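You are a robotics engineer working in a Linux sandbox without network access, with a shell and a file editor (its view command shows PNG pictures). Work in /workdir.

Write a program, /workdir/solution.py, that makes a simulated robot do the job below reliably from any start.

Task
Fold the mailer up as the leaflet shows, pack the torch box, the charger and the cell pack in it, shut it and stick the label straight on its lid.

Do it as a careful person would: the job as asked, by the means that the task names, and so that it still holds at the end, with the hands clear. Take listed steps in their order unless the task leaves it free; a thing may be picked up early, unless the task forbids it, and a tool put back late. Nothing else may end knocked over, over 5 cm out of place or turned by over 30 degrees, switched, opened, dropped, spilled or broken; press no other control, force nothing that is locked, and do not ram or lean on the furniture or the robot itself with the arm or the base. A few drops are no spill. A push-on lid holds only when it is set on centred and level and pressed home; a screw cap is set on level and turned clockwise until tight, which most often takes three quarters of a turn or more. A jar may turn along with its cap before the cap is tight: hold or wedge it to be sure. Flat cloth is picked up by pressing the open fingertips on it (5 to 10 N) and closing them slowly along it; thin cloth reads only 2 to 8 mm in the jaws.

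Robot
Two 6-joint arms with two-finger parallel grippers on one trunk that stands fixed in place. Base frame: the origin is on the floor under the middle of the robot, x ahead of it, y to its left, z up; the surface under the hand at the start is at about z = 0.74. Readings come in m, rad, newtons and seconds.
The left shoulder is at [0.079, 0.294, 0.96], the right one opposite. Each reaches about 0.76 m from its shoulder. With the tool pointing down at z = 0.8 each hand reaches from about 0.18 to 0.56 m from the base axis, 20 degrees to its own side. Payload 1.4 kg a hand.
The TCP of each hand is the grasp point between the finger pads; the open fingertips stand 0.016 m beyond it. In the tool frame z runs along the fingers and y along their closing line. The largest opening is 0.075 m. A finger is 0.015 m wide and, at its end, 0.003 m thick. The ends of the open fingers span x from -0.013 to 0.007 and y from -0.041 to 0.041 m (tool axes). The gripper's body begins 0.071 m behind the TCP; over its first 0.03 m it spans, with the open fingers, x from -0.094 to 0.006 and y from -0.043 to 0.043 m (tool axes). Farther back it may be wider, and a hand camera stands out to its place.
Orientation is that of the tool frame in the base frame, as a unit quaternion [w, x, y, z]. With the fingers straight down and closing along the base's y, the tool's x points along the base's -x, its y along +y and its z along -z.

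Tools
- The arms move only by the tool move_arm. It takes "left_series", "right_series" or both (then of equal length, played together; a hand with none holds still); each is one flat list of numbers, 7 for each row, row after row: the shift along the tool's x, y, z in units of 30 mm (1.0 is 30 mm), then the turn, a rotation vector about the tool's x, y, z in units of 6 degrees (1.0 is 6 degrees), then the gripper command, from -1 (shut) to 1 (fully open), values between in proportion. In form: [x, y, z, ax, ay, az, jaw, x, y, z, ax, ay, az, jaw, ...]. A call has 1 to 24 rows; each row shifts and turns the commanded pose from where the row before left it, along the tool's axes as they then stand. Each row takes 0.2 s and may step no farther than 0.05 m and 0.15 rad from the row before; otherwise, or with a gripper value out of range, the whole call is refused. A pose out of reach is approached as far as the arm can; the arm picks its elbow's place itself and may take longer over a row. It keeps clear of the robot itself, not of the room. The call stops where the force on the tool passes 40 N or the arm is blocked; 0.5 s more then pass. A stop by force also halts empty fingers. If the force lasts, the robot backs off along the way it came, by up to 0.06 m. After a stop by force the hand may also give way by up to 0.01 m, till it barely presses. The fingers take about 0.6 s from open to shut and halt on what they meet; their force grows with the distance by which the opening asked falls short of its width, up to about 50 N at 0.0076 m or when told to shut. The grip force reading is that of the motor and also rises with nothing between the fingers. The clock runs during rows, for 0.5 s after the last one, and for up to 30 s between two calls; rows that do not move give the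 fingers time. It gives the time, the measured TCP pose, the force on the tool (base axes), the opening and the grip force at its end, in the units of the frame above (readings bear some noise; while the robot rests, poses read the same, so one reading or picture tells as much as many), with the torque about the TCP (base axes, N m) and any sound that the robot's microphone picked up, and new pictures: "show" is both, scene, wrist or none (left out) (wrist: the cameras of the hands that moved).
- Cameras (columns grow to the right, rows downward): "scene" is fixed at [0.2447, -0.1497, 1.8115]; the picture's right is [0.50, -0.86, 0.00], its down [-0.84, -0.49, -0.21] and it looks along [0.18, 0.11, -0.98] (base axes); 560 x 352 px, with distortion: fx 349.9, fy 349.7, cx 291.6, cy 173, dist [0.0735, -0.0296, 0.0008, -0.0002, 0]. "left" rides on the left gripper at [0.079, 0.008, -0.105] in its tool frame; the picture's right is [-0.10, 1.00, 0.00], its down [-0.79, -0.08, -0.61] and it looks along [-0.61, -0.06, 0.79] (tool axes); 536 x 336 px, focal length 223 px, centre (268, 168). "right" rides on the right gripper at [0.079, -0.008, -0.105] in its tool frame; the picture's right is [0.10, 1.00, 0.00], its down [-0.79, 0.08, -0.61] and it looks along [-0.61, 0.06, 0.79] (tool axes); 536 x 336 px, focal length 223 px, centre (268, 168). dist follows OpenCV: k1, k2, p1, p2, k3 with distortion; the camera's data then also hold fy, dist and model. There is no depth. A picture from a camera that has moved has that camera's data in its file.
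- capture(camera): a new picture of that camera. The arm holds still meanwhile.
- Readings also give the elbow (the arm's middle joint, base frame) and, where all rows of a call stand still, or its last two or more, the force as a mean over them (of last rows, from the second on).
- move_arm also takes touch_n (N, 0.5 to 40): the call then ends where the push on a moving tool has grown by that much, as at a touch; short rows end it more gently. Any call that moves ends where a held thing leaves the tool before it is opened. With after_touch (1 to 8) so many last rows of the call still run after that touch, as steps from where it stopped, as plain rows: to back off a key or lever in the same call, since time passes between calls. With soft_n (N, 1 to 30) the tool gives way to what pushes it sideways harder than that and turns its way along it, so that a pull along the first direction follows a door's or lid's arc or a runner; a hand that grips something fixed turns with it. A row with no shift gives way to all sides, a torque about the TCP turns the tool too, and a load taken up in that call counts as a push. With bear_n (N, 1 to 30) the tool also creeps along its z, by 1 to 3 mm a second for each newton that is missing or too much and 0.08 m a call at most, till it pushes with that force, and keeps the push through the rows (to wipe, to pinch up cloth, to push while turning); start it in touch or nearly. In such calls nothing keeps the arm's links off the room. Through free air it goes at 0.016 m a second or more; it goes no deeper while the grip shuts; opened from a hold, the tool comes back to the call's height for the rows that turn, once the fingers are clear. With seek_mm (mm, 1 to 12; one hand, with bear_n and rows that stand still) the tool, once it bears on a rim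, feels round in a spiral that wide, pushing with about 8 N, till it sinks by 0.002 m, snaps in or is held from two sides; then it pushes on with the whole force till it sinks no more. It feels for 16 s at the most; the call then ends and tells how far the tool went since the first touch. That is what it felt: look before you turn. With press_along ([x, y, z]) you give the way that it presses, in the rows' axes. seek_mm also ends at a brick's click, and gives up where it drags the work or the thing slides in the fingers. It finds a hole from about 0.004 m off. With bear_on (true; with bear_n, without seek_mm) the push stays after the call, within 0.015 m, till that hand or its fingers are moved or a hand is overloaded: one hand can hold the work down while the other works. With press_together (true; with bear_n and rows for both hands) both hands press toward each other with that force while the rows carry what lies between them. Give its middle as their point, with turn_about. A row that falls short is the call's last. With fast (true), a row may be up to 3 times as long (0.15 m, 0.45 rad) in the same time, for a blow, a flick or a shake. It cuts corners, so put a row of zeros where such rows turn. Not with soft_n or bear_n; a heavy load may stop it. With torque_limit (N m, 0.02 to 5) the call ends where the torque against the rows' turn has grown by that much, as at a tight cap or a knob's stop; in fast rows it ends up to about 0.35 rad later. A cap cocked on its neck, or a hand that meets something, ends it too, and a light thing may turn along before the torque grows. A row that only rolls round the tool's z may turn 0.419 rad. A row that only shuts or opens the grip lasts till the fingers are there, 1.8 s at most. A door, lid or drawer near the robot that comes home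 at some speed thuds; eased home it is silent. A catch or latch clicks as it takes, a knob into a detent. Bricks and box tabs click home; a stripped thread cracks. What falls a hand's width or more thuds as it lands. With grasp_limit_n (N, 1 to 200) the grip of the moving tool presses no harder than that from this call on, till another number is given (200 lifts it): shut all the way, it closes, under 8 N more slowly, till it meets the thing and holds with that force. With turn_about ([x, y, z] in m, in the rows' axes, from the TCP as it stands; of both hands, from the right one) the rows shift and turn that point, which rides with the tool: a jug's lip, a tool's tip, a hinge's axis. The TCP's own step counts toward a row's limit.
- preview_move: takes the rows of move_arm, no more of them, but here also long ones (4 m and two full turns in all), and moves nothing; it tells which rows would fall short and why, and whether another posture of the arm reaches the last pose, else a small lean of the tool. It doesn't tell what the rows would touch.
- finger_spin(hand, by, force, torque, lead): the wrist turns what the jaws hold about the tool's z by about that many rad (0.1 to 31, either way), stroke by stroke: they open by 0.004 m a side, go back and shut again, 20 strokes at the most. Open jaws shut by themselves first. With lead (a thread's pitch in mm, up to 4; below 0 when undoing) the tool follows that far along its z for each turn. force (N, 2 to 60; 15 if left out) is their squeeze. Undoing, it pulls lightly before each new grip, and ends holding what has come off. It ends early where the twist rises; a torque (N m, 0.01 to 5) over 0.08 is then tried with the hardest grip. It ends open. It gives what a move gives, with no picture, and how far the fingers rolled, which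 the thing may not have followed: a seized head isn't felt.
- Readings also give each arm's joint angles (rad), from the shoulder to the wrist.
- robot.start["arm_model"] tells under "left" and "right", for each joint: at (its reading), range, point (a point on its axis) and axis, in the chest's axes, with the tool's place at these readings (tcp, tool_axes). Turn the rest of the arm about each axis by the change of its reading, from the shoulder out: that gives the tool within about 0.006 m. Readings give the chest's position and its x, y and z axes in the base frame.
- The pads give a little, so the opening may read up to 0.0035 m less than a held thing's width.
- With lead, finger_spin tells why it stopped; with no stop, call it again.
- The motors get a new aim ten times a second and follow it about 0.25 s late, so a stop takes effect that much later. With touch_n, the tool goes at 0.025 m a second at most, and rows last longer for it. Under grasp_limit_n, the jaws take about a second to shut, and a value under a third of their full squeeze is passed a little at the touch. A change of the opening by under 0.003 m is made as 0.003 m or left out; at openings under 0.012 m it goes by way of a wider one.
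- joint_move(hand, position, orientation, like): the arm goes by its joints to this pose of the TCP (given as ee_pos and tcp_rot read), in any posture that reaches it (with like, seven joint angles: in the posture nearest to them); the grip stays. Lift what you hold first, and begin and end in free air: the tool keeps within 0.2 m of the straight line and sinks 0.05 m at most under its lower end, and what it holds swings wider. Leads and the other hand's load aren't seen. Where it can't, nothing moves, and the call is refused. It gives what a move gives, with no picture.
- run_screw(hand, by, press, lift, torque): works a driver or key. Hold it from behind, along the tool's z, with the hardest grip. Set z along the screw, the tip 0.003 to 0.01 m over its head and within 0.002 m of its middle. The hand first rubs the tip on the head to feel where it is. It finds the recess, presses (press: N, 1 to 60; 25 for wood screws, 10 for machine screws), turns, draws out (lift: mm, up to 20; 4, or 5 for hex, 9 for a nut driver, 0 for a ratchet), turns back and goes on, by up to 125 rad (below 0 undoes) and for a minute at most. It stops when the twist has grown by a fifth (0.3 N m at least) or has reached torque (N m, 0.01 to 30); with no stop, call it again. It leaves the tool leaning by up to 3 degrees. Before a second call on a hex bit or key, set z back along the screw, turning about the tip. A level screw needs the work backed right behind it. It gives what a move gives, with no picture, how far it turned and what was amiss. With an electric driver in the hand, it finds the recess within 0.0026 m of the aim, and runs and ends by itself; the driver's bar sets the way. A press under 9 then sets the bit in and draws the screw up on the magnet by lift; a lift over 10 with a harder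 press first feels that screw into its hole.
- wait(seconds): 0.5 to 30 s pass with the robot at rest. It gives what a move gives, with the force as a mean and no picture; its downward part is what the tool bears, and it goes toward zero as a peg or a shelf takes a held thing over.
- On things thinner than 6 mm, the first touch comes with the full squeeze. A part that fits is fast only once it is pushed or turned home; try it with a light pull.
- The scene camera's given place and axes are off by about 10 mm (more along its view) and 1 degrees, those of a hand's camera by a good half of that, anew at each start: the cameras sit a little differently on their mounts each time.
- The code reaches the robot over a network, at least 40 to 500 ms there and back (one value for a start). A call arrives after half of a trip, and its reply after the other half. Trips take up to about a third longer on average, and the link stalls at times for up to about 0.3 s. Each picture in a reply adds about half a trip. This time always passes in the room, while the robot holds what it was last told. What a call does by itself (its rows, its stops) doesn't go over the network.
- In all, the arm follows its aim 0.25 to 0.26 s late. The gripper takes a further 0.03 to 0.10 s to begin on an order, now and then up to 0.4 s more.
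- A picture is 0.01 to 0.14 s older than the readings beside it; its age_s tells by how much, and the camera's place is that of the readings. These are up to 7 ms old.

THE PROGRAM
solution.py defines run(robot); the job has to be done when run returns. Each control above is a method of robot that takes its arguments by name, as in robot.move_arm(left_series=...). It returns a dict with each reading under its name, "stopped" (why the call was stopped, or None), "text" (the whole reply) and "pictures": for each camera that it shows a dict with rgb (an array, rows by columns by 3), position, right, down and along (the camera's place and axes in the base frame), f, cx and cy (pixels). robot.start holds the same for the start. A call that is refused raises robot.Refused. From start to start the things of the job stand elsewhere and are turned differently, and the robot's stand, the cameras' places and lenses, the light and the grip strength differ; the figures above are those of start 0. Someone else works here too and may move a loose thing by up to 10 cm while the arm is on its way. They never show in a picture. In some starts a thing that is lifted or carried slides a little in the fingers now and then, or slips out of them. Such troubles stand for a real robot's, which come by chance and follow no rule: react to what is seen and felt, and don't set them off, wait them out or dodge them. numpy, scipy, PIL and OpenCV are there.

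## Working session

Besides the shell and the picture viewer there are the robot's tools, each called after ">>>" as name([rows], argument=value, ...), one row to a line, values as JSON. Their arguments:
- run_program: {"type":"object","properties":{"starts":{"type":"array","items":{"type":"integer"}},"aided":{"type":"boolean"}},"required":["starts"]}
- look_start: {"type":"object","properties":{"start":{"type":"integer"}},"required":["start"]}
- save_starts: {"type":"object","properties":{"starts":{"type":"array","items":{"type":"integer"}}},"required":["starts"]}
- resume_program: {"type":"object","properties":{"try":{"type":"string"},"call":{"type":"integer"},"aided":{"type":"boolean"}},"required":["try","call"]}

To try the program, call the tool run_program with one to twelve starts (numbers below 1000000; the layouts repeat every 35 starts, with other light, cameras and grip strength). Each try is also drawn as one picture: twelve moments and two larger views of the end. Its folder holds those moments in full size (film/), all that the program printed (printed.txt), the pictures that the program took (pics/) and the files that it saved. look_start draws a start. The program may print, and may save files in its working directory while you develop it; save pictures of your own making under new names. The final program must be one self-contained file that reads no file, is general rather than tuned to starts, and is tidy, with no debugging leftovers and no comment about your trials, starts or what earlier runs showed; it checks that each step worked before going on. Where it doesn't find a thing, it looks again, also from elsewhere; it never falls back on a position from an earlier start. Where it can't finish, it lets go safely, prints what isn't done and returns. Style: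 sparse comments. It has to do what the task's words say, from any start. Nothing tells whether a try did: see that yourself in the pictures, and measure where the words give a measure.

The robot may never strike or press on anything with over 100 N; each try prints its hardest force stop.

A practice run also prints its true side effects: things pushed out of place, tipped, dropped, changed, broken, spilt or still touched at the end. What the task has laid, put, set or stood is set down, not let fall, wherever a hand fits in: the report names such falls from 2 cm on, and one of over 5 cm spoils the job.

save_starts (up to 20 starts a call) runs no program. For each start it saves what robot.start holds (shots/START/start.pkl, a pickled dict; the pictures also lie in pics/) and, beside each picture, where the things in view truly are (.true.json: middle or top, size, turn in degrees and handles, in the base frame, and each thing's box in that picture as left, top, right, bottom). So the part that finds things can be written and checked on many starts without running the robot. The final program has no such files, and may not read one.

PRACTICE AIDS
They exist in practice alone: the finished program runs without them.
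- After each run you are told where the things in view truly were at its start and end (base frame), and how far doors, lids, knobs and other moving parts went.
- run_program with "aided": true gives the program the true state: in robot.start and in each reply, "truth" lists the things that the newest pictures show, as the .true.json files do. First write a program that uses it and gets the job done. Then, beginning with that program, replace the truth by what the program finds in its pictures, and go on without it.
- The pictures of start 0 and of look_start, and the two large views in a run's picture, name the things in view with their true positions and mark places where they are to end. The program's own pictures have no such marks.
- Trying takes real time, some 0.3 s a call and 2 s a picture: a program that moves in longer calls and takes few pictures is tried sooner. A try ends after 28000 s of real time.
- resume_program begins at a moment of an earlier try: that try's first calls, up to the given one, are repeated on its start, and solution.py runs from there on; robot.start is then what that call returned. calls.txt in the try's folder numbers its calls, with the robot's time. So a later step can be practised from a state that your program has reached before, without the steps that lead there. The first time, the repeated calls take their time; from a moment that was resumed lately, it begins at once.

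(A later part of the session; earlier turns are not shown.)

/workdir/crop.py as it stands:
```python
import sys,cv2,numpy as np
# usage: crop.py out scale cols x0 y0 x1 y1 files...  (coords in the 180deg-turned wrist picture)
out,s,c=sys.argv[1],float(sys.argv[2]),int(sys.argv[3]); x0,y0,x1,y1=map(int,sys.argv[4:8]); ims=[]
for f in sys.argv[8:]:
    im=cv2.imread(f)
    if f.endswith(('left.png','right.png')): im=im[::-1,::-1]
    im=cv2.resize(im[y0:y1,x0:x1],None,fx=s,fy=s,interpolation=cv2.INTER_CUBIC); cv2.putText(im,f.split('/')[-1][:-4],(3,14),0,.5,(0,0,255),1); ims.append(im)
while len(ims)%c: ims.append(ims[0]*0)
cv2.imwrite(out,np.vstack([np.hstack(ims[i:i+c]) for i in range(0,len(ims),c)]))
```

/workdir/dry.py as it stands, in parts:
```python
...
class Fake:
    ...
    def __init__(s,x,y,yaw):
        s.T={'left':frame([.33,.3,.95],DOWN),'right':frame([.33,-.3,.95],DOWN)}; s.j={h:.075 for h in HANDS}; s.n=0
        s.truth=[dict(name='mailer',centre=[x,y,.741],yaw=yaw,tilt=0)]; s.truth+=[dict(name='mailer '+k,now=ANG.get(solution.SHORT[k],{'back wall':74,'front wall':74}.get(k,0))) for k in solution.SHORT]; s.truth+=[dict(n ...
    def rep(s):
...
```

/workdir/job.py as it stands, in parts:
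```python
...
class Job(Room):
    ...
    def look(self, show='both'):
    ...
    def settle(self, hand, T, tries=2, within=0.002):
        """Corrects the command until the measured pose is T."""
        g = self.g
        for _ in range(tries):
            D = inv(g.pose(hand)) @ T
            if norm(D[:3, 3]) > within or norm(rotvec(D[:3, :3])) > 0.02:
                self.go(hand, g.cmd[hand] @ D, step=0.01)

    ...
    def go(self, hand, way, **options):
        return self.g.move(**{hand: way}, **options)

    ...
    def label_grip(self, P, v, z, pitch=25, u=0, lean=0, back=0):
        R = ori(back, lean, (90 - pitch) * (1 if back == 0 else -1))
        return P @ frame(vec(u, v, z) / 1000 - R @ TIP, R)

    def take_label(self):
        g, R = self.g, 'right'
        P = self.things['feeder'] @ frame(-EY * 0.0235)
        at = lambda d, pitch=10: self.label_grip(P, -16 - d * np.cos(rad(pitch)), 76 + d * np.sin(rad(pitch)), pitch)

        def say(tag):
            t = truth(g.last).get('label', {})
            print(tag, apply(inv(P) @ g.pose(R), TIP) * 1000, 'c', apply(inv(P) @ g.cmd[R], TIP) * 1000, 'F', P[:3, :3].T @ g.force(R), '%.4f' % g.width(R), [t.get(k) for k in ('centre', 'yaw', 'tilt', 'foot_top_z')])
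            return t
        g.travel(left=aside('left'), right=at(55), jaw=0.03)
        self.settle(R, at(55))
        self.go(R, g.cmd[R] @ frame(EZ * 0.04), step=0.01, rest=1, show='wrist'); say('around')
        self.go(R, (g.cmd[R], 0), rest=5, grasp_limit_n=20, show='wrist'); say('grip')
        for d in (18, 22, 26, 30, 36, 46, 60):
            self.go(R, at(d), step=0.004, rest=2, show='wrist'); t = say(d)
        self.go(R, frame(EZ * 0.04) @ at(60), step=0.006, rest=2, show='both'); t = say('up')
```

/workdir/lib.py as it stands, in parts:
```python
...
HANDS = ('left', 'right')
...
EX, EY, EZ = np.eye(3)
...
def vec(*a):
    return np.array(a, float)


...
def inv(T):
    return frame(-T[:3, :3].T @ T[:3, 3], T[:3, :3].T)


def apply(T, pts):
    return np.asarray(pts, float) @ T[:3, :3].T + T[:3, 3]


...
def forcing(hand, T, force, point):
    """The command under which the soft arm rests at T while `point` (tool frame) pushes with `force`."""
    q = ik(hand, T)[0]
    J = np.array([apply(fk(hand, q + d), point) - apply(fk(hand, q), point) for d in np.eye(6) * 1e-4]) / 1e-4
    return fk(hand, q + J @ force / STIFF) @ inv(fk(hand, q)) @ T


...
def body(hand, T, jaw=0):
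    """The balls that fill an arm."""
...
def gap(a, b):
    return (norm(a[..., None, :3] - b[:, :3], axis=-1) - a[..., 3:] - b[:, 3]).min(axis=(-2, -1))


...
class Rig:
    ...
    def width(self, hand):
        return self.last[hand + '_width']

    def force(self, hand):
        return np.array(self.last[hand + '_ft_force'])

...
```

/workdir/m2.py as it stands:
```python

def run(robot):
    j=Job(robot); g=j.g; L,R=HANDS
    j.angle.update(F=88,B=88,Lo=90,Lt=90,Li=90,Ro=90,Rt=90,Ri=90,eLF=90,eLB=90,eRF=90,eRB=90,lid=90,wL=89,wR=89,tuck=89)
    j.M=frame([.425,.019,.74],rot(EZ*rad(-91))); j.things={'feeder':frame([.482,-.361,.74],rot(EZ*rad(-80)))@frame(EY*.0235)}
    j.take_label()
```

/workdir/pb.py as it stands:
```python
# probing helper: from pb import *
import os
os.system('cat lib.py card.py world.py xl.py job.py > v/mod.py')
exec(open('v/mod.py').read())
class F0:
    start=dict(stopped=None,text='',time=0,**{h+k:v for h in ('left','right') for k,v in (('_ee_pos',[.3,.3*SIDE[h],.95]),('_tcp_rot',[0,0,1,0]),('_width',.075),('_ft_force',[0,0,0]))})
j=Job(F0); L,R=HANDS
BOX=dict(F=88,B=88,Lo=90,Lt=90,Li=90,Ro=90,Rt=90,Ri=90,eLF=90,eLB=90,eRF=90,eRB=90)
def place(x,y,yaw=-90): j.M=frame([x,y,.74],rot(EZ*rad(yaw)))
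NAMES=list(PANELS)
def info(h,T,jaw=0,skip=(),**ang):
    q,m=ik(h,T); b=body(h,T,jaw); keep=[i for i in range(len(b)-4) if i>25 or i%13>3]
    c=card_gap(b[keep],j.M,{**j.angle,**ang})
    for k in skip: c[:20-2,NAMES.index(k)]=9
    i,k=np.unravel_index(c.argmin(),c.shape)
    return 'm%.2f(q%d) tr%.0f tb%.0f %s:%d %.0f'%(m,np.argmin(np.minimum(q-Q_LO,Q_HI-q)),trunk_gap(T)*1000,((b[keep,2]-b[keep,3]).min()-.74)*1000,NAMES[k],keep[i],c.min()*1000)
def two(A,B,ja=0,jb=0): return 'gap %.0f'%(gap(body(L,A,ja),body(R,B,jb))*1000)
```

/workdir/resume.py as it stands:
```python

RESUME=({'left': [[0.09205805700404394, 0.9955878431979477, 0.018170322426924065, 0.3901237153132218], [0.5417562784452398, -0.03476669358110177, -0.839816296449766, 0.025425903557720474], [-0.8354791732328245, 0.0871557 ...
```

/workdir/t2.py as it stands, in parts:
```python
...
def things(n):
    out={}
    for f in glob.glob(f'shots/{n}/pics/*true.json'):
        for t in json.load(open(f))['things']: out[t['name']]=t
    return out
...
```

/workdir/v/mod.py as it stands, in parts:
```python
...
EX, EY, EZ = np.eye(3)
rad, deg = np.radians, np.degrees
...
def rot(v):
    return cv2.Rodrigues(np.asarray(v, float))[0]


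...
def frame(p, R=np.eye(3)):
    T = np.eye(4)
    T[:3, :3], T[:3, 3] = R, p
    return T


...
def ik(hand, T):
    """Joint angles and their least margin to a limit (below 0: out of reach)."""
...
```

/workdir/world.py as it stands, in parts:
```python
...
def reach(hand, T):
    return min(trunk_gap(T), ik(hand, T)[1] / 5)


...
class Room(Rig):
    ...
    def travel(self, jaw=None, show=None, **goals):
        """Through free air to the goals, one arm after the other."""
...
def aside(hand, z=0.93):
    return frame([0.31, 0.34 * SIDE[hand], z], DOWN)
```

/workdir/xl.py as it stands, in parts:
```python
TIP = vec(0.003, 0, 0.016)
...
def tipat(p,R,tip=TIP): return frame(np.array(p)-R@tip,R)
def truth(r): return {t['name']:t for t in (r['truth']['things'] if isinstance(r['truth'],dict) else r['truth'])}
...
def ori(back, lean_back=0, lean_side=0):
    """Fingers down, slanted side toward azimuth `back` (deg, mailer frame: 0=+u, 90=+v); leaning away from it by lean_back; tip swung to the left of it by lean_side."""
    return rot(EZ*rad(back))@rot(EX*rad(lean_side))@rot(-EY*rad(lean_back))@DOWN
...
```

```bash
cd /workdir && cat > v/p.py <<'E'
from pb import *
P=frame([.482,-.361,.74],rot(EZ*rad(-80)))
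for pitch in (5,10,15,20,25):
    s=''
    for back in (0,180):
        for lean in (-35,-20,0,20,35,50):
            at=lambda d: j.label_grip(P, -16 - d * np.cos(rad(pitch)), 76 + d * np.sin(rad(pitch)), pitch,0,lean,back)
            s+=' %5.2f'%min(ik(R,at(d))[1] for d in (13,55))
        s+=' |'
    print(pitch,s)
E
python v/p.py
```

```text
5   0.05 -0.04 -0.51 -0.87 -0.99 -0.91 | -0.71 -0.91 -0.94 -0.57 -0.34 -0.04 |
10   0.11  0.26 -0.26 -0.68 -0.83 -0.76 | -0.54 -0.75 -0.73 -0.23 -0.57 -0.34 |
15   0.18  0.35  0.01 -0.44 -0.61 -0.55 | -0.34 -0.52 -0.46  0.09 -0.63 -0.60 |
20   0.25  0.41  0.26 -0.14 -0.33 -0.29 | -0.12 -0.25 -0.13  0.02 -0.63 -0.79 |
25   0.32  0.47  0.34  0.13 -0.00 -0.01 |  0.13  0.05  0.10 -0.03 -0.61 -0.93 |
```

```bash
cd /workdir && sed -i 's/76 + d \* np.sin(rad(pitch)), pitch)$/76 + d * np.sin(rad(pitch)), pitch, 0, -22)/; s/self.go(R, g.cmd\[R\] @ frame(EZ \* 0.04), step=0.01, rest=1/self.go(R, g.cmd[R] @ inv(at(55)) @ at(16), step=0.01, rest=1/' job.py && ./mk.sh lib.py card.py world.py xl.py job.py m2.py resume.py; python dry.py 2>&1 | tail -5
```

```text
built
calls 13
```

>>> resume_program(try="089_start1", call=284, aided=true)

```text
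start 1: the program ran to its end; ended at 775 s after 13 calls; force stops 0; side effects: sp label feed is still touched; sp label is still touched; picture: runs/092_start1/film.png
truly, at the start (base frame, m): mailer middle [0.411, 0.055, 0.741], turned -83.0 degrees; torch box middle [0.312, 0.351, 0.753], turned 141.0 degrees; mailer inside top [0.415, 0.055, 0.743], turned -83.0 degrees; charger middle [0.607, 0.314, 0.751], turned 164.0 degrees; cell pack middle [0.317, -0.252, 0.752], turned -79.0 degrees; label middle [0.479, -0.366, 0.815], turned -77.0 degrees; mailer right front ear middle [0.334, -0.078, 0.741], turned to -0.0 degrees (shut 90.0, open 0.0); mailer right wall top middle [0.43, -0.109, 0.741], turned to 0.0 degrees (shut 90.0, open 0.0); mailer right inner wall middle [0.434, -0.143, 0.741], turned to 0.0 degrees (shut 90.0, open 0.0); mailer right outer wall middle [0.426, -0.075, 0.741], turned to 0.0 degrees (shut 90.0, open 0.0); mailer left front ear middle [0.306, 0.166, 0.741], turned to -0.0 degrees (shut 90.0, open 0.0); mailer front wall middle [0.319, 0.044, 0.741], turned to 0.0 degrees (shut 90.0, open 0.0); mailer left outer wall middle [0.396, 0.184, 0.741], turned to 0.0 degrees (shut 90.0, open 0.0); mailer left wall top middle [0.392, 0.218, 0.741], turned to 0.0 degrees (shut 90.0, open 0.0); mailer left inner wall middle [0.388, 0.252, 0.741], turned to 0.0 degrees (shut 90.0, open 0.0); mailer right back ear middle [0.517, -0.056, 0.741], turned to 0.0 degrees (shut 90.0, open 0.0)
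truly, at the end (base frame, m): label middle [0.446, -0.371, 0.823], turned -79.0 degrees; label feeder middle [0.478, -0.364, 0.782], turned -79.0 degrees; mailer left wall top middle [0.427, 0.114, 0.805], turned to 88.3 degrees (shut 90.0, open 0.0); black lead middle [0.374, 0.545, 0.743]; mailer left inner wall middle [0.427, 0.111, 0.774], turned to 91.0 degrees (shut 90.0, open 0.0); mailer right wall top middle [0.423, -0.076, 0.805], turned to 89.9 degrees (shut 90.0, open 0.0); mailer right outer wall middle [0.423, -0.079, 0.773], turned to 89.6 degrees (shut 90.0, open 0.0); black plug middle [0.486, 0.517, 0.746], turned -90.0 degrees; mailer right inner wall middle [0.424, -0.072, 0.774], turned to 89.4 degrees (shut 90.0, open 0.0); mailer right lid wing middle [0.424, -0.068, 0.779], turned to 89.0 degrees (shut 90.0, open 0.0); mailer front wall middle [0.363, 0.02, 0.773], turned to 89.2 degrees (shut 90.0, open 0.0); mailer tuck flap middle [0.366, 0.02, 0.772], turned to 88.6 degrees (shut 90.0, open 0.0); mailer lid middle [0.426, 0.019, 0.802], turned to 91.0 degrees (shut 90.0, open 0.0); mailer back wall middle [0.486, 0.018, 0.773], turned to 91.2 degrees (shut 90.0, open 0.0)
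truly, parts that move: mailer right front ear turns from 90 (shut) to 0 (open) degrees: -0 at the start, -0 to -0 on the way, -0 at the end; mailer right wall top turns from 90 (shut) to 0 (open) degrees: 0 at the start, 0 to 89.9 on the way, 89.9 at the end; mailer right inner wall turns from 90 (shut) to 0 (open) degrees: 0 at the start, 0 to 89.4 on the way, 89.4 at the end; mailer right outer wall turns from 90 (shut) to 0 (open) degrees: 0 at the start, 0 to 89.6 on the way, 89.6 at the end; mailer left front ear turns from 90 (shut) to 0 (open) degrees: -0 at the start, -0 to -0 on the way, -0 at the end; mailer front wall turns from 90 (shut) to 0 (open) degrees: 0 at the start, 0 to 89.2 on the way, 89.2 at the end; mailer left outer wall turns from 90 (shut) to 0 (open) degrees: 0 at the start, 0 to 0 on the way, 0 at the end; mailer left wall top turns from 90 (shut) to 0 (open) degrees: 0 at the start, 0 to 88.3 on the way, 88.3 at the end
around [ -0.2562 -31.6969  80.1405] c [  0.     -31.7569  78.7784] F [ 0.0928 -0.6256  1.4   ] 0.0299 [[0.482, -0.361, 0.815], -80.0, 0, [0.814, 0.816]]
grip [ -0.0924 -31.4266  79.0442] c [  0.     -31.7569  78.7784] F [-0.388  -1.0486 -0.4   ] 0.0046 [[0.482, -0.361, 0.815], -80.0, 0, [0.814, 0.816]]
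18 [  0.8816 -31.8651  78.9648] c [ -0.     -33.7265  79.1257] F [-0.2781  0.1506  0.    ] 0.0046 [[0.482, -0.361, 0.815], -80.0, 0, [0.814, 0.816]]
22 [  1.7296 -32.0667  79.1834] c [  0.     -37.6658  79.8203] F [0.0285 3.0412 0.3   ] 0.0046 [[0.482, -0.361, 0.815], -80.0, 0, [0.814, 0.816]]
26 [  2.1678 -32.4695  79.0176] c [ -0.     -41.605   80.5149] F [-0.0935  5.8044 -0.6   ] 0.0046 [[0.482, -0.361, 0.815], -80.0, 0, [0.814, 0.816]]
30 [  2.8421 -33.2342  79.1072] c [  0.     -45.5442  81.2094] F [-1.7508  9.6506 -1.3   ] 0.0046 [[0.482, -0.361, 0.815], -80.0, 0, [0.814, 0.816]]
36 [  3.5109 -35.9121  78.7673] c [ -0.     -51.4531  82.2513] F [-1.2296 10.8788 -1.2   ] 0.0044 [[0.48, -0.362, 0.815], -80.0, 0, [0.814, 0.817]]
46 [  5.3602 -45.4646  78.4846] c [  0.     -61.3012  83.9878] F [-2.0869 10.6238  0.3   ] 0.0044 [[0.471, -0.365, 0.815], -79.0, 0, [0.814, 0.817]]
60 [  7.9951 -60.1664  77.6965] c [  0.     -75.0885  86.4189] F [-0.8878 10.5139  1.5   ] 0.0044 [[0.458, -0.369, 0.816], -78.0, 0, [0.814, 0.817]]
up [  6.1751 -71.2593  88.7513] c [  0.     -75.0885 126.4189] F [ -0.4061   4.0318 -13.7   ] 0.0048 [[0.446, -0.371, 0.823], -79.0, 4, [0.818, 0.828]]
```

```bash
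cd /workdir && ls runs/092_start1/pics | grep right.png | tr '\n' ' '; f=($(ls runs/092_start1/pics/*_right.png)); python crop.py v/m.png 2.6 3 130 90 380 336 ${f[0]} ${f[1]} ${f[-1]}
```

```text
361_right.png 362_right.png 363_right.png 364_right.png 365_right.png 366_right.png 367_right.png 368_right.png 369_right.png 370_right.png 
```

View /workdir/v/m.png

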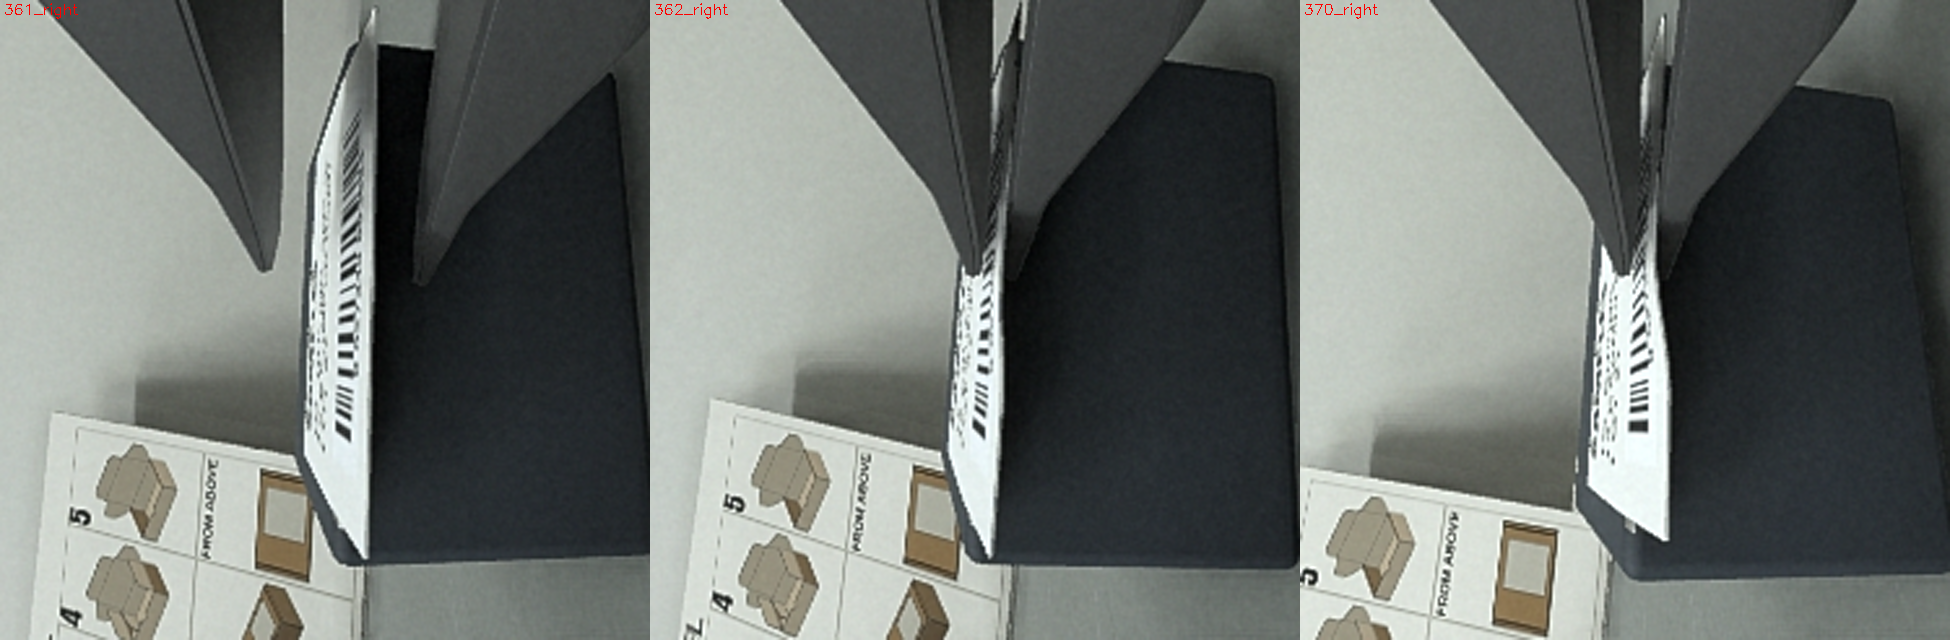

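```bash
cd /workdir && sed -i 's/inv(at(55)) @ at(16)/inv(at(55)) @ at(25)/; s/for d in (18, 22, 26, 30, 36, 46, 60):/for d in (28, 31, 35, 40, 48, 60):/' job.py && ./mk.sh lib.py card.py world.py xl.py job.py m2.py resume.py
```

```text
built
```

>>> resume_program(try="089_start1", call=284, aided=true)

```text
start 1: the program ran to its end; ended at 773 s after 12 calls; force stops 0; side effects: sp label is still touched; picture: runs/093_start1/film.png
truly, at the start (base frame, m): mailer middle [0.411, 0.055, 0.741], turned -83.0 degrees; torch box middle [0.312, 0.351, 0.753], turned 141.0 degrees; mailer inside top [0.415, 0.055, 0.743], turned -83.0 degrees; charger middle [0.607, 0.314, 0.751], turned 164.0 degrees; cell pack middle [0.317, -0.252, 0.752], turned -79.0 degrees; label middle [0.479, -0.366, 0.815], turned -77.0 degrees; mailer right front ear middle [0.334, -0.078, 0.741], turned to -0.0 degrees (shut 90.0, open 0.0); mailer right wall top middle [0.43, -0.109, 0.741], turned to 0.0 degrees (shut 90.0, open 0.0); mailer right inner wall middle [0.434, -0.143, 0.741], turned to 0.0 degrees (shut 90.0, open 0.0); mailer right outer wall middle [0.426, -0.075, 0.741], turned to 0.0 degrees (shut 90.0, open 0.0); mailer left front ear middle [0.306, 0.166, 0.741], turned to -0.0 degrees (shut 90.0, open 0.0); mailer front wall middle [0.319, 0.044, 0.741], turned to 0.0 degrees (shut 90.0, open 0.0); mailer left outer wall middle [0.396, 0.184, 0.741], turned to 0.0 degrees (shut 90.0, open 0.0); mailer left wall top middle [0.392, 0.218, 0.741], turned to 0.0 degrees (shut 90.0, open 0.0); mailer left inner wall middle [0.388, 0.252, 0.741], turned to 0.0 degrees (shut 90.0, open 0.0); mailer right back ear middle [0.517, -0.056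, 0.741], turned to 0.0 degrees (shut 90.0, open 0.0)
truly, at the end (base frame, m): label middle [0.449, -0.367, 0.82], turned -82.0 degrees; label feeder middle [0.485, -0.362, 0.778], turned -82.0 degrees; mailer left wall top middle [0.427, 0.114, 0.805], turned to 88.3 degrees (shut 90.0, open 0.0); black lead middle [0.374, 0.545, 0.743]; mailer left inner wall middle [0.427, 0.111, 0.774], turned to 91.0 degrees (shut 90.0, open 0.0); mailer right wall top middle [0.423, -0.076, 0.805], turned to 89.9 degrees (shut 90.0, open 0.0); mailer right outer wall middle [0.423, -0.079, 0.773], turned to 89.6 degrees (shut 90.0, open 0.0); black plug middle [0.486, 0.517, 0.746], turned -90.0 degrees; mailer right inner wall middle [0.424, -0.072, 0.774], turned to 89.4 degrees (shut 90.0, open 0.0); mailer right lid wing middle [0.424, -0.068, 0.779], turned to 89.0 degrees (shut 90.0, open 0.0); mailer front wall middle [0.363, 0.02, 0.773], turned to 89.2 degrees (shut 90.0, open 0.0); mailer tuck flap middle [0.366, 0.02, 0.772], turned to 88.6 degrees (shut 90.0, open 0.0); mailer lid middle [0.426, 0.019, 0.802], turned to 91.0 degrees (shut 90.0, open 0.0); mailer back wall middle [0.486, 0.018, 0.773], turned to 91.2 degrees (shut 90.0, open 0.0)
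truly, parts that move: mailer right front ear turns from 90 (shut) to 0 (open) degrees: -0 at the start, -0 to -0 on the way, -0 at the end; mailer right wall top turns from 90 (shut) to 0 (open) degrees: 0 at the start, 0 to 89.9 on the way, 89.9 at the end; mailer right inner wall turns from 90 (shut) to 0 (open) degrees: 0 at the start, 0 to 89.4 on the way, 89.4 at the end; mailer right outer wall turns from 90 (shut) to 0 (open) degrees: 0 at the start, 0 to 89.6 on the way, 89.6 at the end; mailer left front ear turns from 90 (shut) to 0 (open) degrees: -0 at the start, -0 to -0 on the way, -0 at the end; mailer front wall turns from 90 (shut) to 0 (open) degrees: 0 at the start, 0 to 89.2 on the way, 89.2 at the end; mailer left outer wall turns from 90 (shut) to 0 (open) degrees: 0 at the start, 0 to 0 on the way, 0 at the end; mailer left wall top turns from 90 (shut) to 0 (open) degrees: 0 at the start, 0 to 88.3 on the way, 88.3 at the end
around [ -0.7789 -40.4534  81.6401] c [  0.     -40.6202  80.3412] F [-0.7936 -0.4693  0.7   ] 0.0299 [[0.482, -0.361, 0.815], -80.0, 0, [0.814, 0.816]]
grip [ -0.048  -39.6623  82.6551] c [  0.     -40.6202  80.3412] F [-0.2257 -1.2803  1.6   ] 0.0007 [[0.482, -0.361, 0.818], -80.0, 0, [0.814, 0.822]]
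28 [  1.4003 -40.3003  82.4948] c [  0.     -43.5746  80.8621] F [ 0.1449 -0.3302  1.    ] 0.0004 [[0.482, -0.361, 0.818], -80.0, 0, [0.814, 0.822]]
31 [  1.8921 -40.5696  82.4498] c [  0.     -46.529   81.3831] F [0.5324 4.1709 0.8   ] 0.0004 [[0.482, -0.361, 0.818], -80.0, 0, [0.814, 0.822]]
35 [  2.4237 -40.8123  82.7118] c [  0.     -50.4683  82.0777] F [-0.4936  8.7182 -0.4   ] 0.0004 [[0.482, -0.361, 0.818], -80.0, 0, [0.814, 0.822]]
40 [  2.5456 -41.9694  82.2711] c [  0.     -55.3923  82.9459] F [-2.1447  9.7201 -1.3   ] 0.0004 [[0.481, -0.361, 0.818], -80.0, 0, [0.814, 0.822]]
48 [  3.1371 -47.9772  82.0474] c [ -0.     -63.2708  84.3351] F [-1.1599  9.5464 -0.8   ] 0.0004 [[0.476, -0.363, 0.818], -81.0, 0, [0.814, 0.822]]
60 [  4.1359 -60.0101  81.866 ] c [  0.     -75.0885  86.4189] F [-1.7044  9.3378 -1.2   ] 0.0004 [[0.464, -0.366, 0.818], -81.0, 0, [0.814, 0.822]]
up [  0.9681 -73.0465  87.2816] c [  0.     -75.0885 126.4189] F [ -0.1451   2.0564 -13.5   ] 0.0009 [[0.45, -0.367, 0.82], -82.0, 0, [0.814, 0.826]]
```

```bash
cd /workdir; python - <<'E'
s=open('job.py').read()
a=s.index("        for d in (28, 31, 35, 40, 48, 60):")
s=s[:a]+'''        for d in (28, 31, 35):
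            self.go(R, at(d), step=0.004, rest=2, show='wrist'); t = say(d)
        for z in (10, 20, 30, 45, 60):
            self.go(R, frame(EZ * z / 1000) @ at(22), step=0.006, rest=2, show='wrist'); t = say(('up', z))
'''
open('job.py','w').write(s)
E
cat > m3.py <<'E'

def run(robot):
    j=Job(robot); j.look()
    j.take_label()
E
./mk.sh lib.py card.py world.py xl.py job.py m3.py; python dry.py
```

```text
built
calls 13
```

>>> run_program(starts=[10], aided=true)

```text
start 10: the program ran to its end; ended at 30 s after 13 calls; force stops 0; side effects: none; picture: runs/094_start10/film.png
truly, at the start (base frame, m): mailer middle [0.285, 0.095, 0.741], turned -91.0 degrees; torch box middle [0.4, 0.493, 0.753], turned 12.0 degrees; mailer inside top [0.289, 0.095, 0.743], turned -91.0 degrees; charger middle [0.52, 0.38, 0.751], turned -40.0 degrees; cell pack middle [0.265, -0.315, 0.752], turned 119.0 degrees; label middle [0.544, -0.272, 0.815], turned -62.0 degrees; mailer right wall top middle [0.282, -0.07, 0.741], turned to 0.0 degrees (shut 90.0, open 0.0); mailer right inner wall middle [0.282, -0.104, 0.741], turned to 0.0 degrees (shut 90.0, open 0.0); mailer right outer wall middle [0.283, -0.035, 0.741], turned to 0.0 degrees (shut 90.0, open 0.0); mailer right back ear middle [0.375, -0.029, 0.741], turned to 0.0 degrees (shut 90.0, open 0.0); mailer right front ear middle [0.191, -0.025, 0.741], turned to -0.0 degrees (shut 90.0, open 0.0); mailer right lid wing middle [0.469, -0.019, 0.741], turned to 0.0 degrees (shut 90.0, open 0.0); mailer back wall middle [0.379, 0.093, 0.741], turned to -0.0 degrees (shut 90.0, open 0.0); mailer left outer wall middle [0.288, 0.225, 0.741], turned to 0.0 degrees (shut 90.0, open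 0.0); mailer left wall top middle [0.289, 0.26, 0.741], turned to 0.0 degrees (shut 90.0, open 0.0); mailer left front ear middle [0.196, 0.219, 0.741], turned to -0.0 degrees (shut 90.0, open 0.0)
truly, at the end (base frame, m): mailer middle [0.285, 0.095, 0.741], turned -91.0 degrees; torch box middle [0.4, 0.493, 0.753], turned 12.0 degrees; mailer inside top [0.289, 0.095, 0.743], turned -91.0 degrees; charger middle [0.52, 0.38, 0.751], turned -40.0 degrees; cell pack middle [0.265, -0.315, 0.752], turned 119.0 degrees; label middle [0.544, -0.272, 0.826], turned -62.0 degrees; label feeder middle [0.575, -0.256, 0.777], turned -62.0 degrees; mailer left inner wall middle [0.289, 0.294, 0.741], turned to 0.0 degrees (shut 90.0, open 0.0); mailer left wall top middle [0.289, 0.26, 0.741], turned to 0.0 degrees (shut 90.0, open 0.0); mailer left outer wall middle [0.288, 0.225, 0.741], turned to 0.0 degrees (shut 90.0, open 0.0); mailer left back ear middle [0.379, 0.216, 0.741], turned to 0.0 degrees (shut 90.0, open 0.0); mailer left front ear middle [0.196, 0.219, 0.741], turned to -0.0 degrees (shut 90.0, open 0.0); mailer left lid wing middle [0.473, 0.202, 0.741], turned to 0.0 degrees (shut 90.0, open 0.0); mailer right lid wing middle [0.469, -0.019, 0.741], turned to 0.0 degrees (shut 90.0, open 0.0); mailer right inner wall middle [0.282, -0.104, 0.741], turned to 0.0 degrees (shut 90.0, open 0.0); mailer back wall middle [0.379, 0.093, 0.741], turned to -0.0 degrees (shut 90.0, open 0.0)
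truly, parts that move: mailer right wall top turns from 90 (shut) to 0 (open) degrees: 0 at the start, 0 to 0 on the way, 0 at the end; mailer right inner wall turns from 90 (shut) to 0 (open) degrees: 0 at the start, 0 to 0 on the way, 0 at the end; mailer right outer wall turns from 90 (shut) to 0 (open) degrees: 0 at the start, 0 to 0 on the way, 0 at the end; mailer right back ear turns from 90 (shut) to 0 (open) degrees: 0 at the start, 0 to 0 on the way, 0 at the end; mailer right front ear turns from 90 (shut) to 0 (open) degrees: -0 at the start, -0 to -0 on the way, -0 at the end; mailer right lid wing turns from 90 (shut) to 0 (open) degrees: 0 at the start, 0 to 0 on the way, 0 at the end; mailer back wall turns from 90 (shut) to 0 (open) degrees: -0 at the start, -0 to -0 on the way, -0 at the end; mailer left outer wall turns from 90 (shut) to 0 (open) degrees: 0 at the start, 0 to 0 on the way, 0 at the end
around [ -1.1223 -41.7511  80.8568] c [ -0.     -40.6202  80.3412] F [-0.1051 -0.6237 -0.4   ] 0.0304 [[0.544, -0.272, 0.815], -62.0, 0, [0.814, 0.816]]
grip [ -1.1721 -42.1647  78.6632] c [ -0.     -40.6202  80.3412] F [-1.0027 -2.5248  0.2   ] 0.0000 [[0.544, -0.272, 0.818], -62.0, 0, [0.814, 0.823]]
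28 [  0.0218 -42.9744  78.4077] c [ -0.     -43.5746  80.8621] F [-0.6405 -0.5655 -0.1   ] 0.0000 [[0.544, -0.272, 0.818], -62.0, 0, [0.814, 0.822]]
31 [  0.8937 -43.51    78.201 ] c [ -0.     -46.529   81.3831] F [-0.7779  1.0931 -1.1   ] 0.0000 [[0.544, -0.272, 0.818], -62.0, 0, [0.814, 0.822]]
35 [  1.1011 -43.7171  78.1073] c [  0.     -50.4683  82.0777] F [ 0.8765  4.6305 -0.8   ] 0.0000 [[0.544, -0.272, 0.818], -62.0, 0, [0.814, 0.822]]
('up', 10) [ -1.2156 -41.7904  79.3164] c [ -0.     -37.6658  89.8203] F [ 0.1318 -1.8822 -1.6   ] 0.0000 [[0.544, -0.272, 0.819], -62.0, 0, [0.814, 0.823]]
('up', 20) [ -1.5703 -40.8677  82.8702] c [ -0.     -37.6658  99.8203] F [ 0.2313 -1.4821 -4.5   ] 0.0000 [[0.544, -0.272, 0.82], -62.0, 0, [0.814, 0.826]]
('up', 30) [ -1.0154 -40.1598  86.6104] c [ -0.     -37.6658 109.8203] F [ 0.2313 -1.4821 -5.1   ] 0.0002 [[0.544, -0.272, 0.822], -62.0, 0, [0.814, 0.83]]
('up', 45) [  0.3882 -38.4642  91.5092] c [ -0.     -37.6658 124.8203] F [ 0.9635  0.96   -8.2   ] 0.0007 [[0.544, -0.271, 0.824], -62.0, 0, [0.814, 0.834]]
('up', 60) [  1.1251 -36.2688  96.804 ] c [ -0.     -37.6658 139.8203] F [ 1.5549  3.1373 -8.4   ] 0.0002 [[0.544, -0.272, 0.826], -62.0, 0, [0.814, 0.838]]
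```

```bash
cd /workdir; cat > m3.py <<'E'

def run(robot):
    j=g=Job(robot); j.look(); L,R=HANDS
    P = j.things['feeder'] @ frame(-EY * 0.0235)
    def pose(d,pitch,u,lean,back): return j.label_grip(P, -16 - d * np.cos(rad(pitch)), 75 + d * np.sin(rad(pitch)), pitch,u,lean,back)
    u=-34
    m,lean,back=max((min(reach(R,pose(d,p,u,l,b)) for d,p in ((55,18),(22,18),(35,45),(22,70),(60,88)))-abs(l)*3e-4,l,b) for b in (0,180) for l in (-25,-12,0,12,25))
    print(m,lean,back)
    at=lambda d,p:pose(d,p,u,lean,back)
    def say(tag):
        t = truth(g.last).get('label', {})
        print(tag, np.round(apply(inv(P) @ g.pose(R), TIP) * 1000), 'c', np.round(apply(inv(P) @ g.cmd[R], TIP) * 1000), 'F', np.round(P[:3, :3].T @ g.force(R)), '%.4f' % g.width(R), [t.get(k) for k in ('centre', 'yaw', 'tilt', 'foot_top_z')])
        return t.get('foot_top_z',[0,0])[1]>.856
    g.travel(left=aside(L), right=at(55,18), jaw=0.036)
    j.settle(R, at(55,18))
    j.go(R, g.cmd[R] @ inv(at(55,18)) @ at(23,18), step=0.01, rest=1, show='wrist'); say('around')
    j.go(R, (g.cmd[R], 0), rest=5, grasp_limit_n=40, show='wrist'); say('grip')
    print(truth(g.last).get('label feeder'))
    pull=lambda p,F:forcing(R,at(24,p),-at(24,p)[:3,2]*F,TIP)
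    def tries(todo):
        for p,F in todo:
            j.go(R,pull(p,F),step=.008,rest=3,show='wrist')
            if say((p,F)): return True
    if not tries([(45,3),(45,7),(70,4),(88,4),(88,8),(88,1)]):
        top=lambda z:P@tipat(vec(-.01,.075,z),ori(90,30,-25)) if 0 else j.at(L,-10,72,z,(80,30,-25))
        j.M=P; j.things={}
        print('L',reach(L,top(75)),gap(body(L,top(75)),body(R,g.cmd[R])))
        if gap(body(L,top(75)),body(R,g.cmd[R]))<.015: j.go(R,pull(55,1),step=.008)
        j.M=None; T=[j.label_grip(P,0,0)]; j.M=P; a,b=top(130),top(70); j.M=None
        g.travel(left=a,jaw=0); j.go(L,b,step=.006,rest=1); j.go(L,forcing(L,g.pose(L),-EZ*18,TIP),step=.012,show='both')
        tries([(55,8),(55,12),(55,16),(55,20),(55,25)])
    j.go(R,frame(EZ*.05)@g.pose(R),step=.008,show='both'); say('end')
E
./mk.sh lib.py card.py world.py xl.py job.py m3.py; sed -i "s/('label',\[.482,-.361,.815\],-80)/('label',eval(os.environ.get('LAB','[.482,-.361,.815]')),float(os.environ.get('LYAW',-80)))/" dry.py; LAB="[.48,-.17,.815]" LYAW=-111 python dry.py .36 .05 -90
```

```text
built
calls 22!! call 14 ['travel:375'] {'gap': -0.015, 'left': -0.386} {'left': [-0.68, 1.34, 0.24, 0.96, -0.3, -0.35]}
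!! call 15 [] {'gap': -0.023, 'left': -0.379} {'left': [-0.68, 1.35, 0.24, 0.95, -0.3, -0.35]}
!! call 16 [] {'gap': -0.031, 'left': -0.314} {'left': [-0.68, 1.45, 0.24, 0.87, -0.29, -0.35]}
!! call 17 ['tries:910'] {'gap': -0.021} {}
!! call 18 ['tries:910'] {'gap': -0.016} {}
!! call 19 ['tries:910'] {'gap': -0.014} {}
!! call 20 ['tries:910'] {'gap': -0.011} {}
!! call 21 ['tries:910'] {'gap': -0.007} {}
!! call 22 [] {'gap': -0.007} {}
```

```bash
cd /workdir && python - <<'E'
s=open('m3.py').read()
a=s.index("        top=lambda z"); b=s.index("    j.go(R,frame(EZ*.05)")
s=s[:a]+"        return\n"+s[b:]
s=s.replace("(88,8),(88,1)","(88,8),(88,12),(88,1)")
open('m3.py','w').write(s)
E
./mk.sh lib.py card.py world.py xl.py job.py m3.py; LAB="[.48,-.17,.815]" LYAW=-111 python dry.py .36 .05 -90
```

```text
built
calls 12
```

>>> run_program(starts=[9], aided=true)

```text
start 9: the program ran to its end; ended at 24 s after 11 calls; force stops 0; side effects: sp label is still touched; picture: runs/095_start9/film.png
truly, at the start (base frame, m): mailer middle [0.335, 0.061, 0.741], turned -92.0 degrees; torch box middle [0.37, 0.479, 0.753], turned -96.0 degrees; mailer inside top [0.339, 0.061, 0.743], turned -92.0 degrees; charger middle [0.268, 0.321, 0.751], turned -28.0 degrees; cell pack middle [0.323, -0.251, 0.752], turned -175.0 degrees; label middle [0.483, -0.166, 0.815], turned -111.0 degrees; mailer right front ear middle [0.24, -0.059, 0.741], turned to -0.0 degrees (shut 90.0, open 0.0); mailer right outer wall middle [0.331, -0.069, 0.741], turned to 0.0 degrees (shut 90.0, open 0.0); mailer right wall top middle [0.33, -0.104, 0.741], turned to 0.0 degrees (shut 90.0, open 0.0); mailer right inner wall middle [0.329, -0.138, 0.741],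 turned to 0.0 degrees (shut 90.0, open 0.0); mailer front wall middle [0.242, 0.063, 0.741], turned to 0.0 degrees (shut 90.0, open 0.0); mailer right back ear middle [0.423, -0.064, 0.741], turned to 0.0 degrees (shut 90.0, open 0.0); mailer left wall top middle [0.339, 0.225, 0.741], turned to 0.0 degrees (shut 90.0, open 0.0); mailer left inner wall middle [0.34, 0.26, 0.741], turned to 0.0 degrees (shut 90.0, open 0.0); mailer left outer wall middle [0.338, 0.191, 0.741], turned to 0.0 degrees (shut 90.0, open 0.0); mailer back wall middle [0.428, 0.058, 0.741], turned to -0.0 degrees (shut 90.0, open 0.0)
truly, at the end (base frame, m): mailer middle [0.335, 0.061, 0.741], turned -92.0 degrees; torch box middle [0.37, 0.479, 0.753], turned -96.0 degrees; mailer inside top [0.339, 0.061, 0.743], turned -92.0 degrees; charger middle [0.268, 0.321, 0.751], turned -28.0 degrees; cell pack middle [0.323, -0.251, 0.752], turned -175.0 degrees; label middle [0.477, -0.17, 0.861], turned -108.0 degrees; label feeder middle [0.516, -0.179, 0.777], turned -111.0 degrees; mailer right back ear middle [0.423, -0.064, 0.741], turned to 0.0 degrees (shut 90.0, open 0.0); mailer right lid wing middle [0.517, -0.055, 0.741], turned to 0.0 degrees (shut 90.0, open 0.0); mailer left inner wall middle [0.34, 0.26, 0.741], turned to 0.0 degrees (shut 90.0, open 0.0); mailer left wall top middle [0.339, 0.225, 0.741], turned to 0.0 degrees (shut 90.0, open 0.0); mailer right inner wall middle [0.329, -0.138, 0.741], turned to 0.0 degrees (shut 90.0, open 0.0); mailer right wall top middle [0.33, -0.104, 0.741], turned to 0.0 degrees (shut 90.0, open 0.0); mailer right outer wall middle [0.331, -0.069, 0.741], turned to 0.0 degrees (shut 90.0, open 0.0); mailer left outer wall middle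 [0.338, 0.191, 0.741], turned to 0.0 degrees (shut 90.0, open 0.0); mailer left front ear middle [0.246, 0.185, 0.741], turned to -0.0 degrees (shut 90.0, open 0.0)
truly, parts that move: mailer right front ear turns from 90 (shut) to 0 (open) degrees: -0 at the start, -0 to -0 on the way, -0 at the end; mailer right outer wall turns from 90 (shut) to 0 (open) degrees: 0 at the start, 0 to 0 on the way, 0 at the end; mailer right wall top turns from 90 (shut) to 0 (open) degrees: 0 at the start, 0 to 0 on the way, 0 at the end; mailer right inner wall turns from 90 (shut) to 0 (open) degrees: 0 at the start, 0 to 0 on the way, 0 at the end; mailer front wall turns from 90 (shut) to 0 (open) degrees: 0 at the start, 0 to 0 on the way, 0 at the end; mailer right back ear turns from 90 (shut) to 0 (open) degrees: 0 at the start, 0 to 0 on the way, 0 at the end; mailer left wall top turns from 90 (shut) to 0 (open) degrees: 0 at the start, 0 to 0 on the way, 0 at the end; mailer left inner wall turns from 90 (shut) to 0 (open) degrees: 0 at the start, 0 to 0 on the way, 0 at the end
0.06890581025500693 12 180
around [-33. -39.  84.] c [-34. -38.  82.] F [ 1. -1.  1.] 0.0360 [[0.483, -0.166, 0.815], -111.0, 0, [0.814, 0.816]]
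grip [-34. -38.  83.] c [-34. -38.  82.] F [0. 0. 0.] 0.0003 [[0.483, -0.166, 0.82], -111.0, 0, [0.814, 0.825]]
{'name': 'label feeder', 'centre': [0.516, -0.179, 0.777], 'size': [0.12, 0.118, 0.075], 'yaw': -111.0, 'tilt': 0, 'foot_top_z': [0.74, 0.815]}
(45, 3) [-35. -34.  91.] c [-34. -34.  95.] F [ 0.  0. -1.] 0.0003 [[0.483, -0.167, 0.826], -111.0, 0, [0.814, 0.837]]
(45, 7) [-36. -35.  92.] c [-34. -36. 100.] F [-1.  2. -3.] 0.0007 [[0.483, -0.168, 0.826], -111.0, 0, [0.814, 0.838]]
(70, 4) [-34. -25. 101.] c [-34. -23. 107.] F [ 0. -1. -0.] 0.0003 [[0.483, -0.17, 0.83], -111.0, 0, [0.814, 0.846]]
(88, 4) [-31. -17. 111.] c [-33. -13. 110.] F [ 1. -2. -0.] 0.0003 [[0.483, -0.172, 0.835], -111.0, 13, [0.814, 0.856]]
(88, 8) [-30. -16. 116.] c [-31.  -9. 122.] F [ 1. -1. -1.] 0.0003 [[0.483, -0.173, 0.838], -111.0, 24, [0.814, 0.861]]
end [-28. -16. 162.] c [-30. -16. 166.] F [ 4. -4. -2.] 0.0003 [[0.477, -0.17, 0.861], -108.0, 65, [0.815, 0.907]]
```

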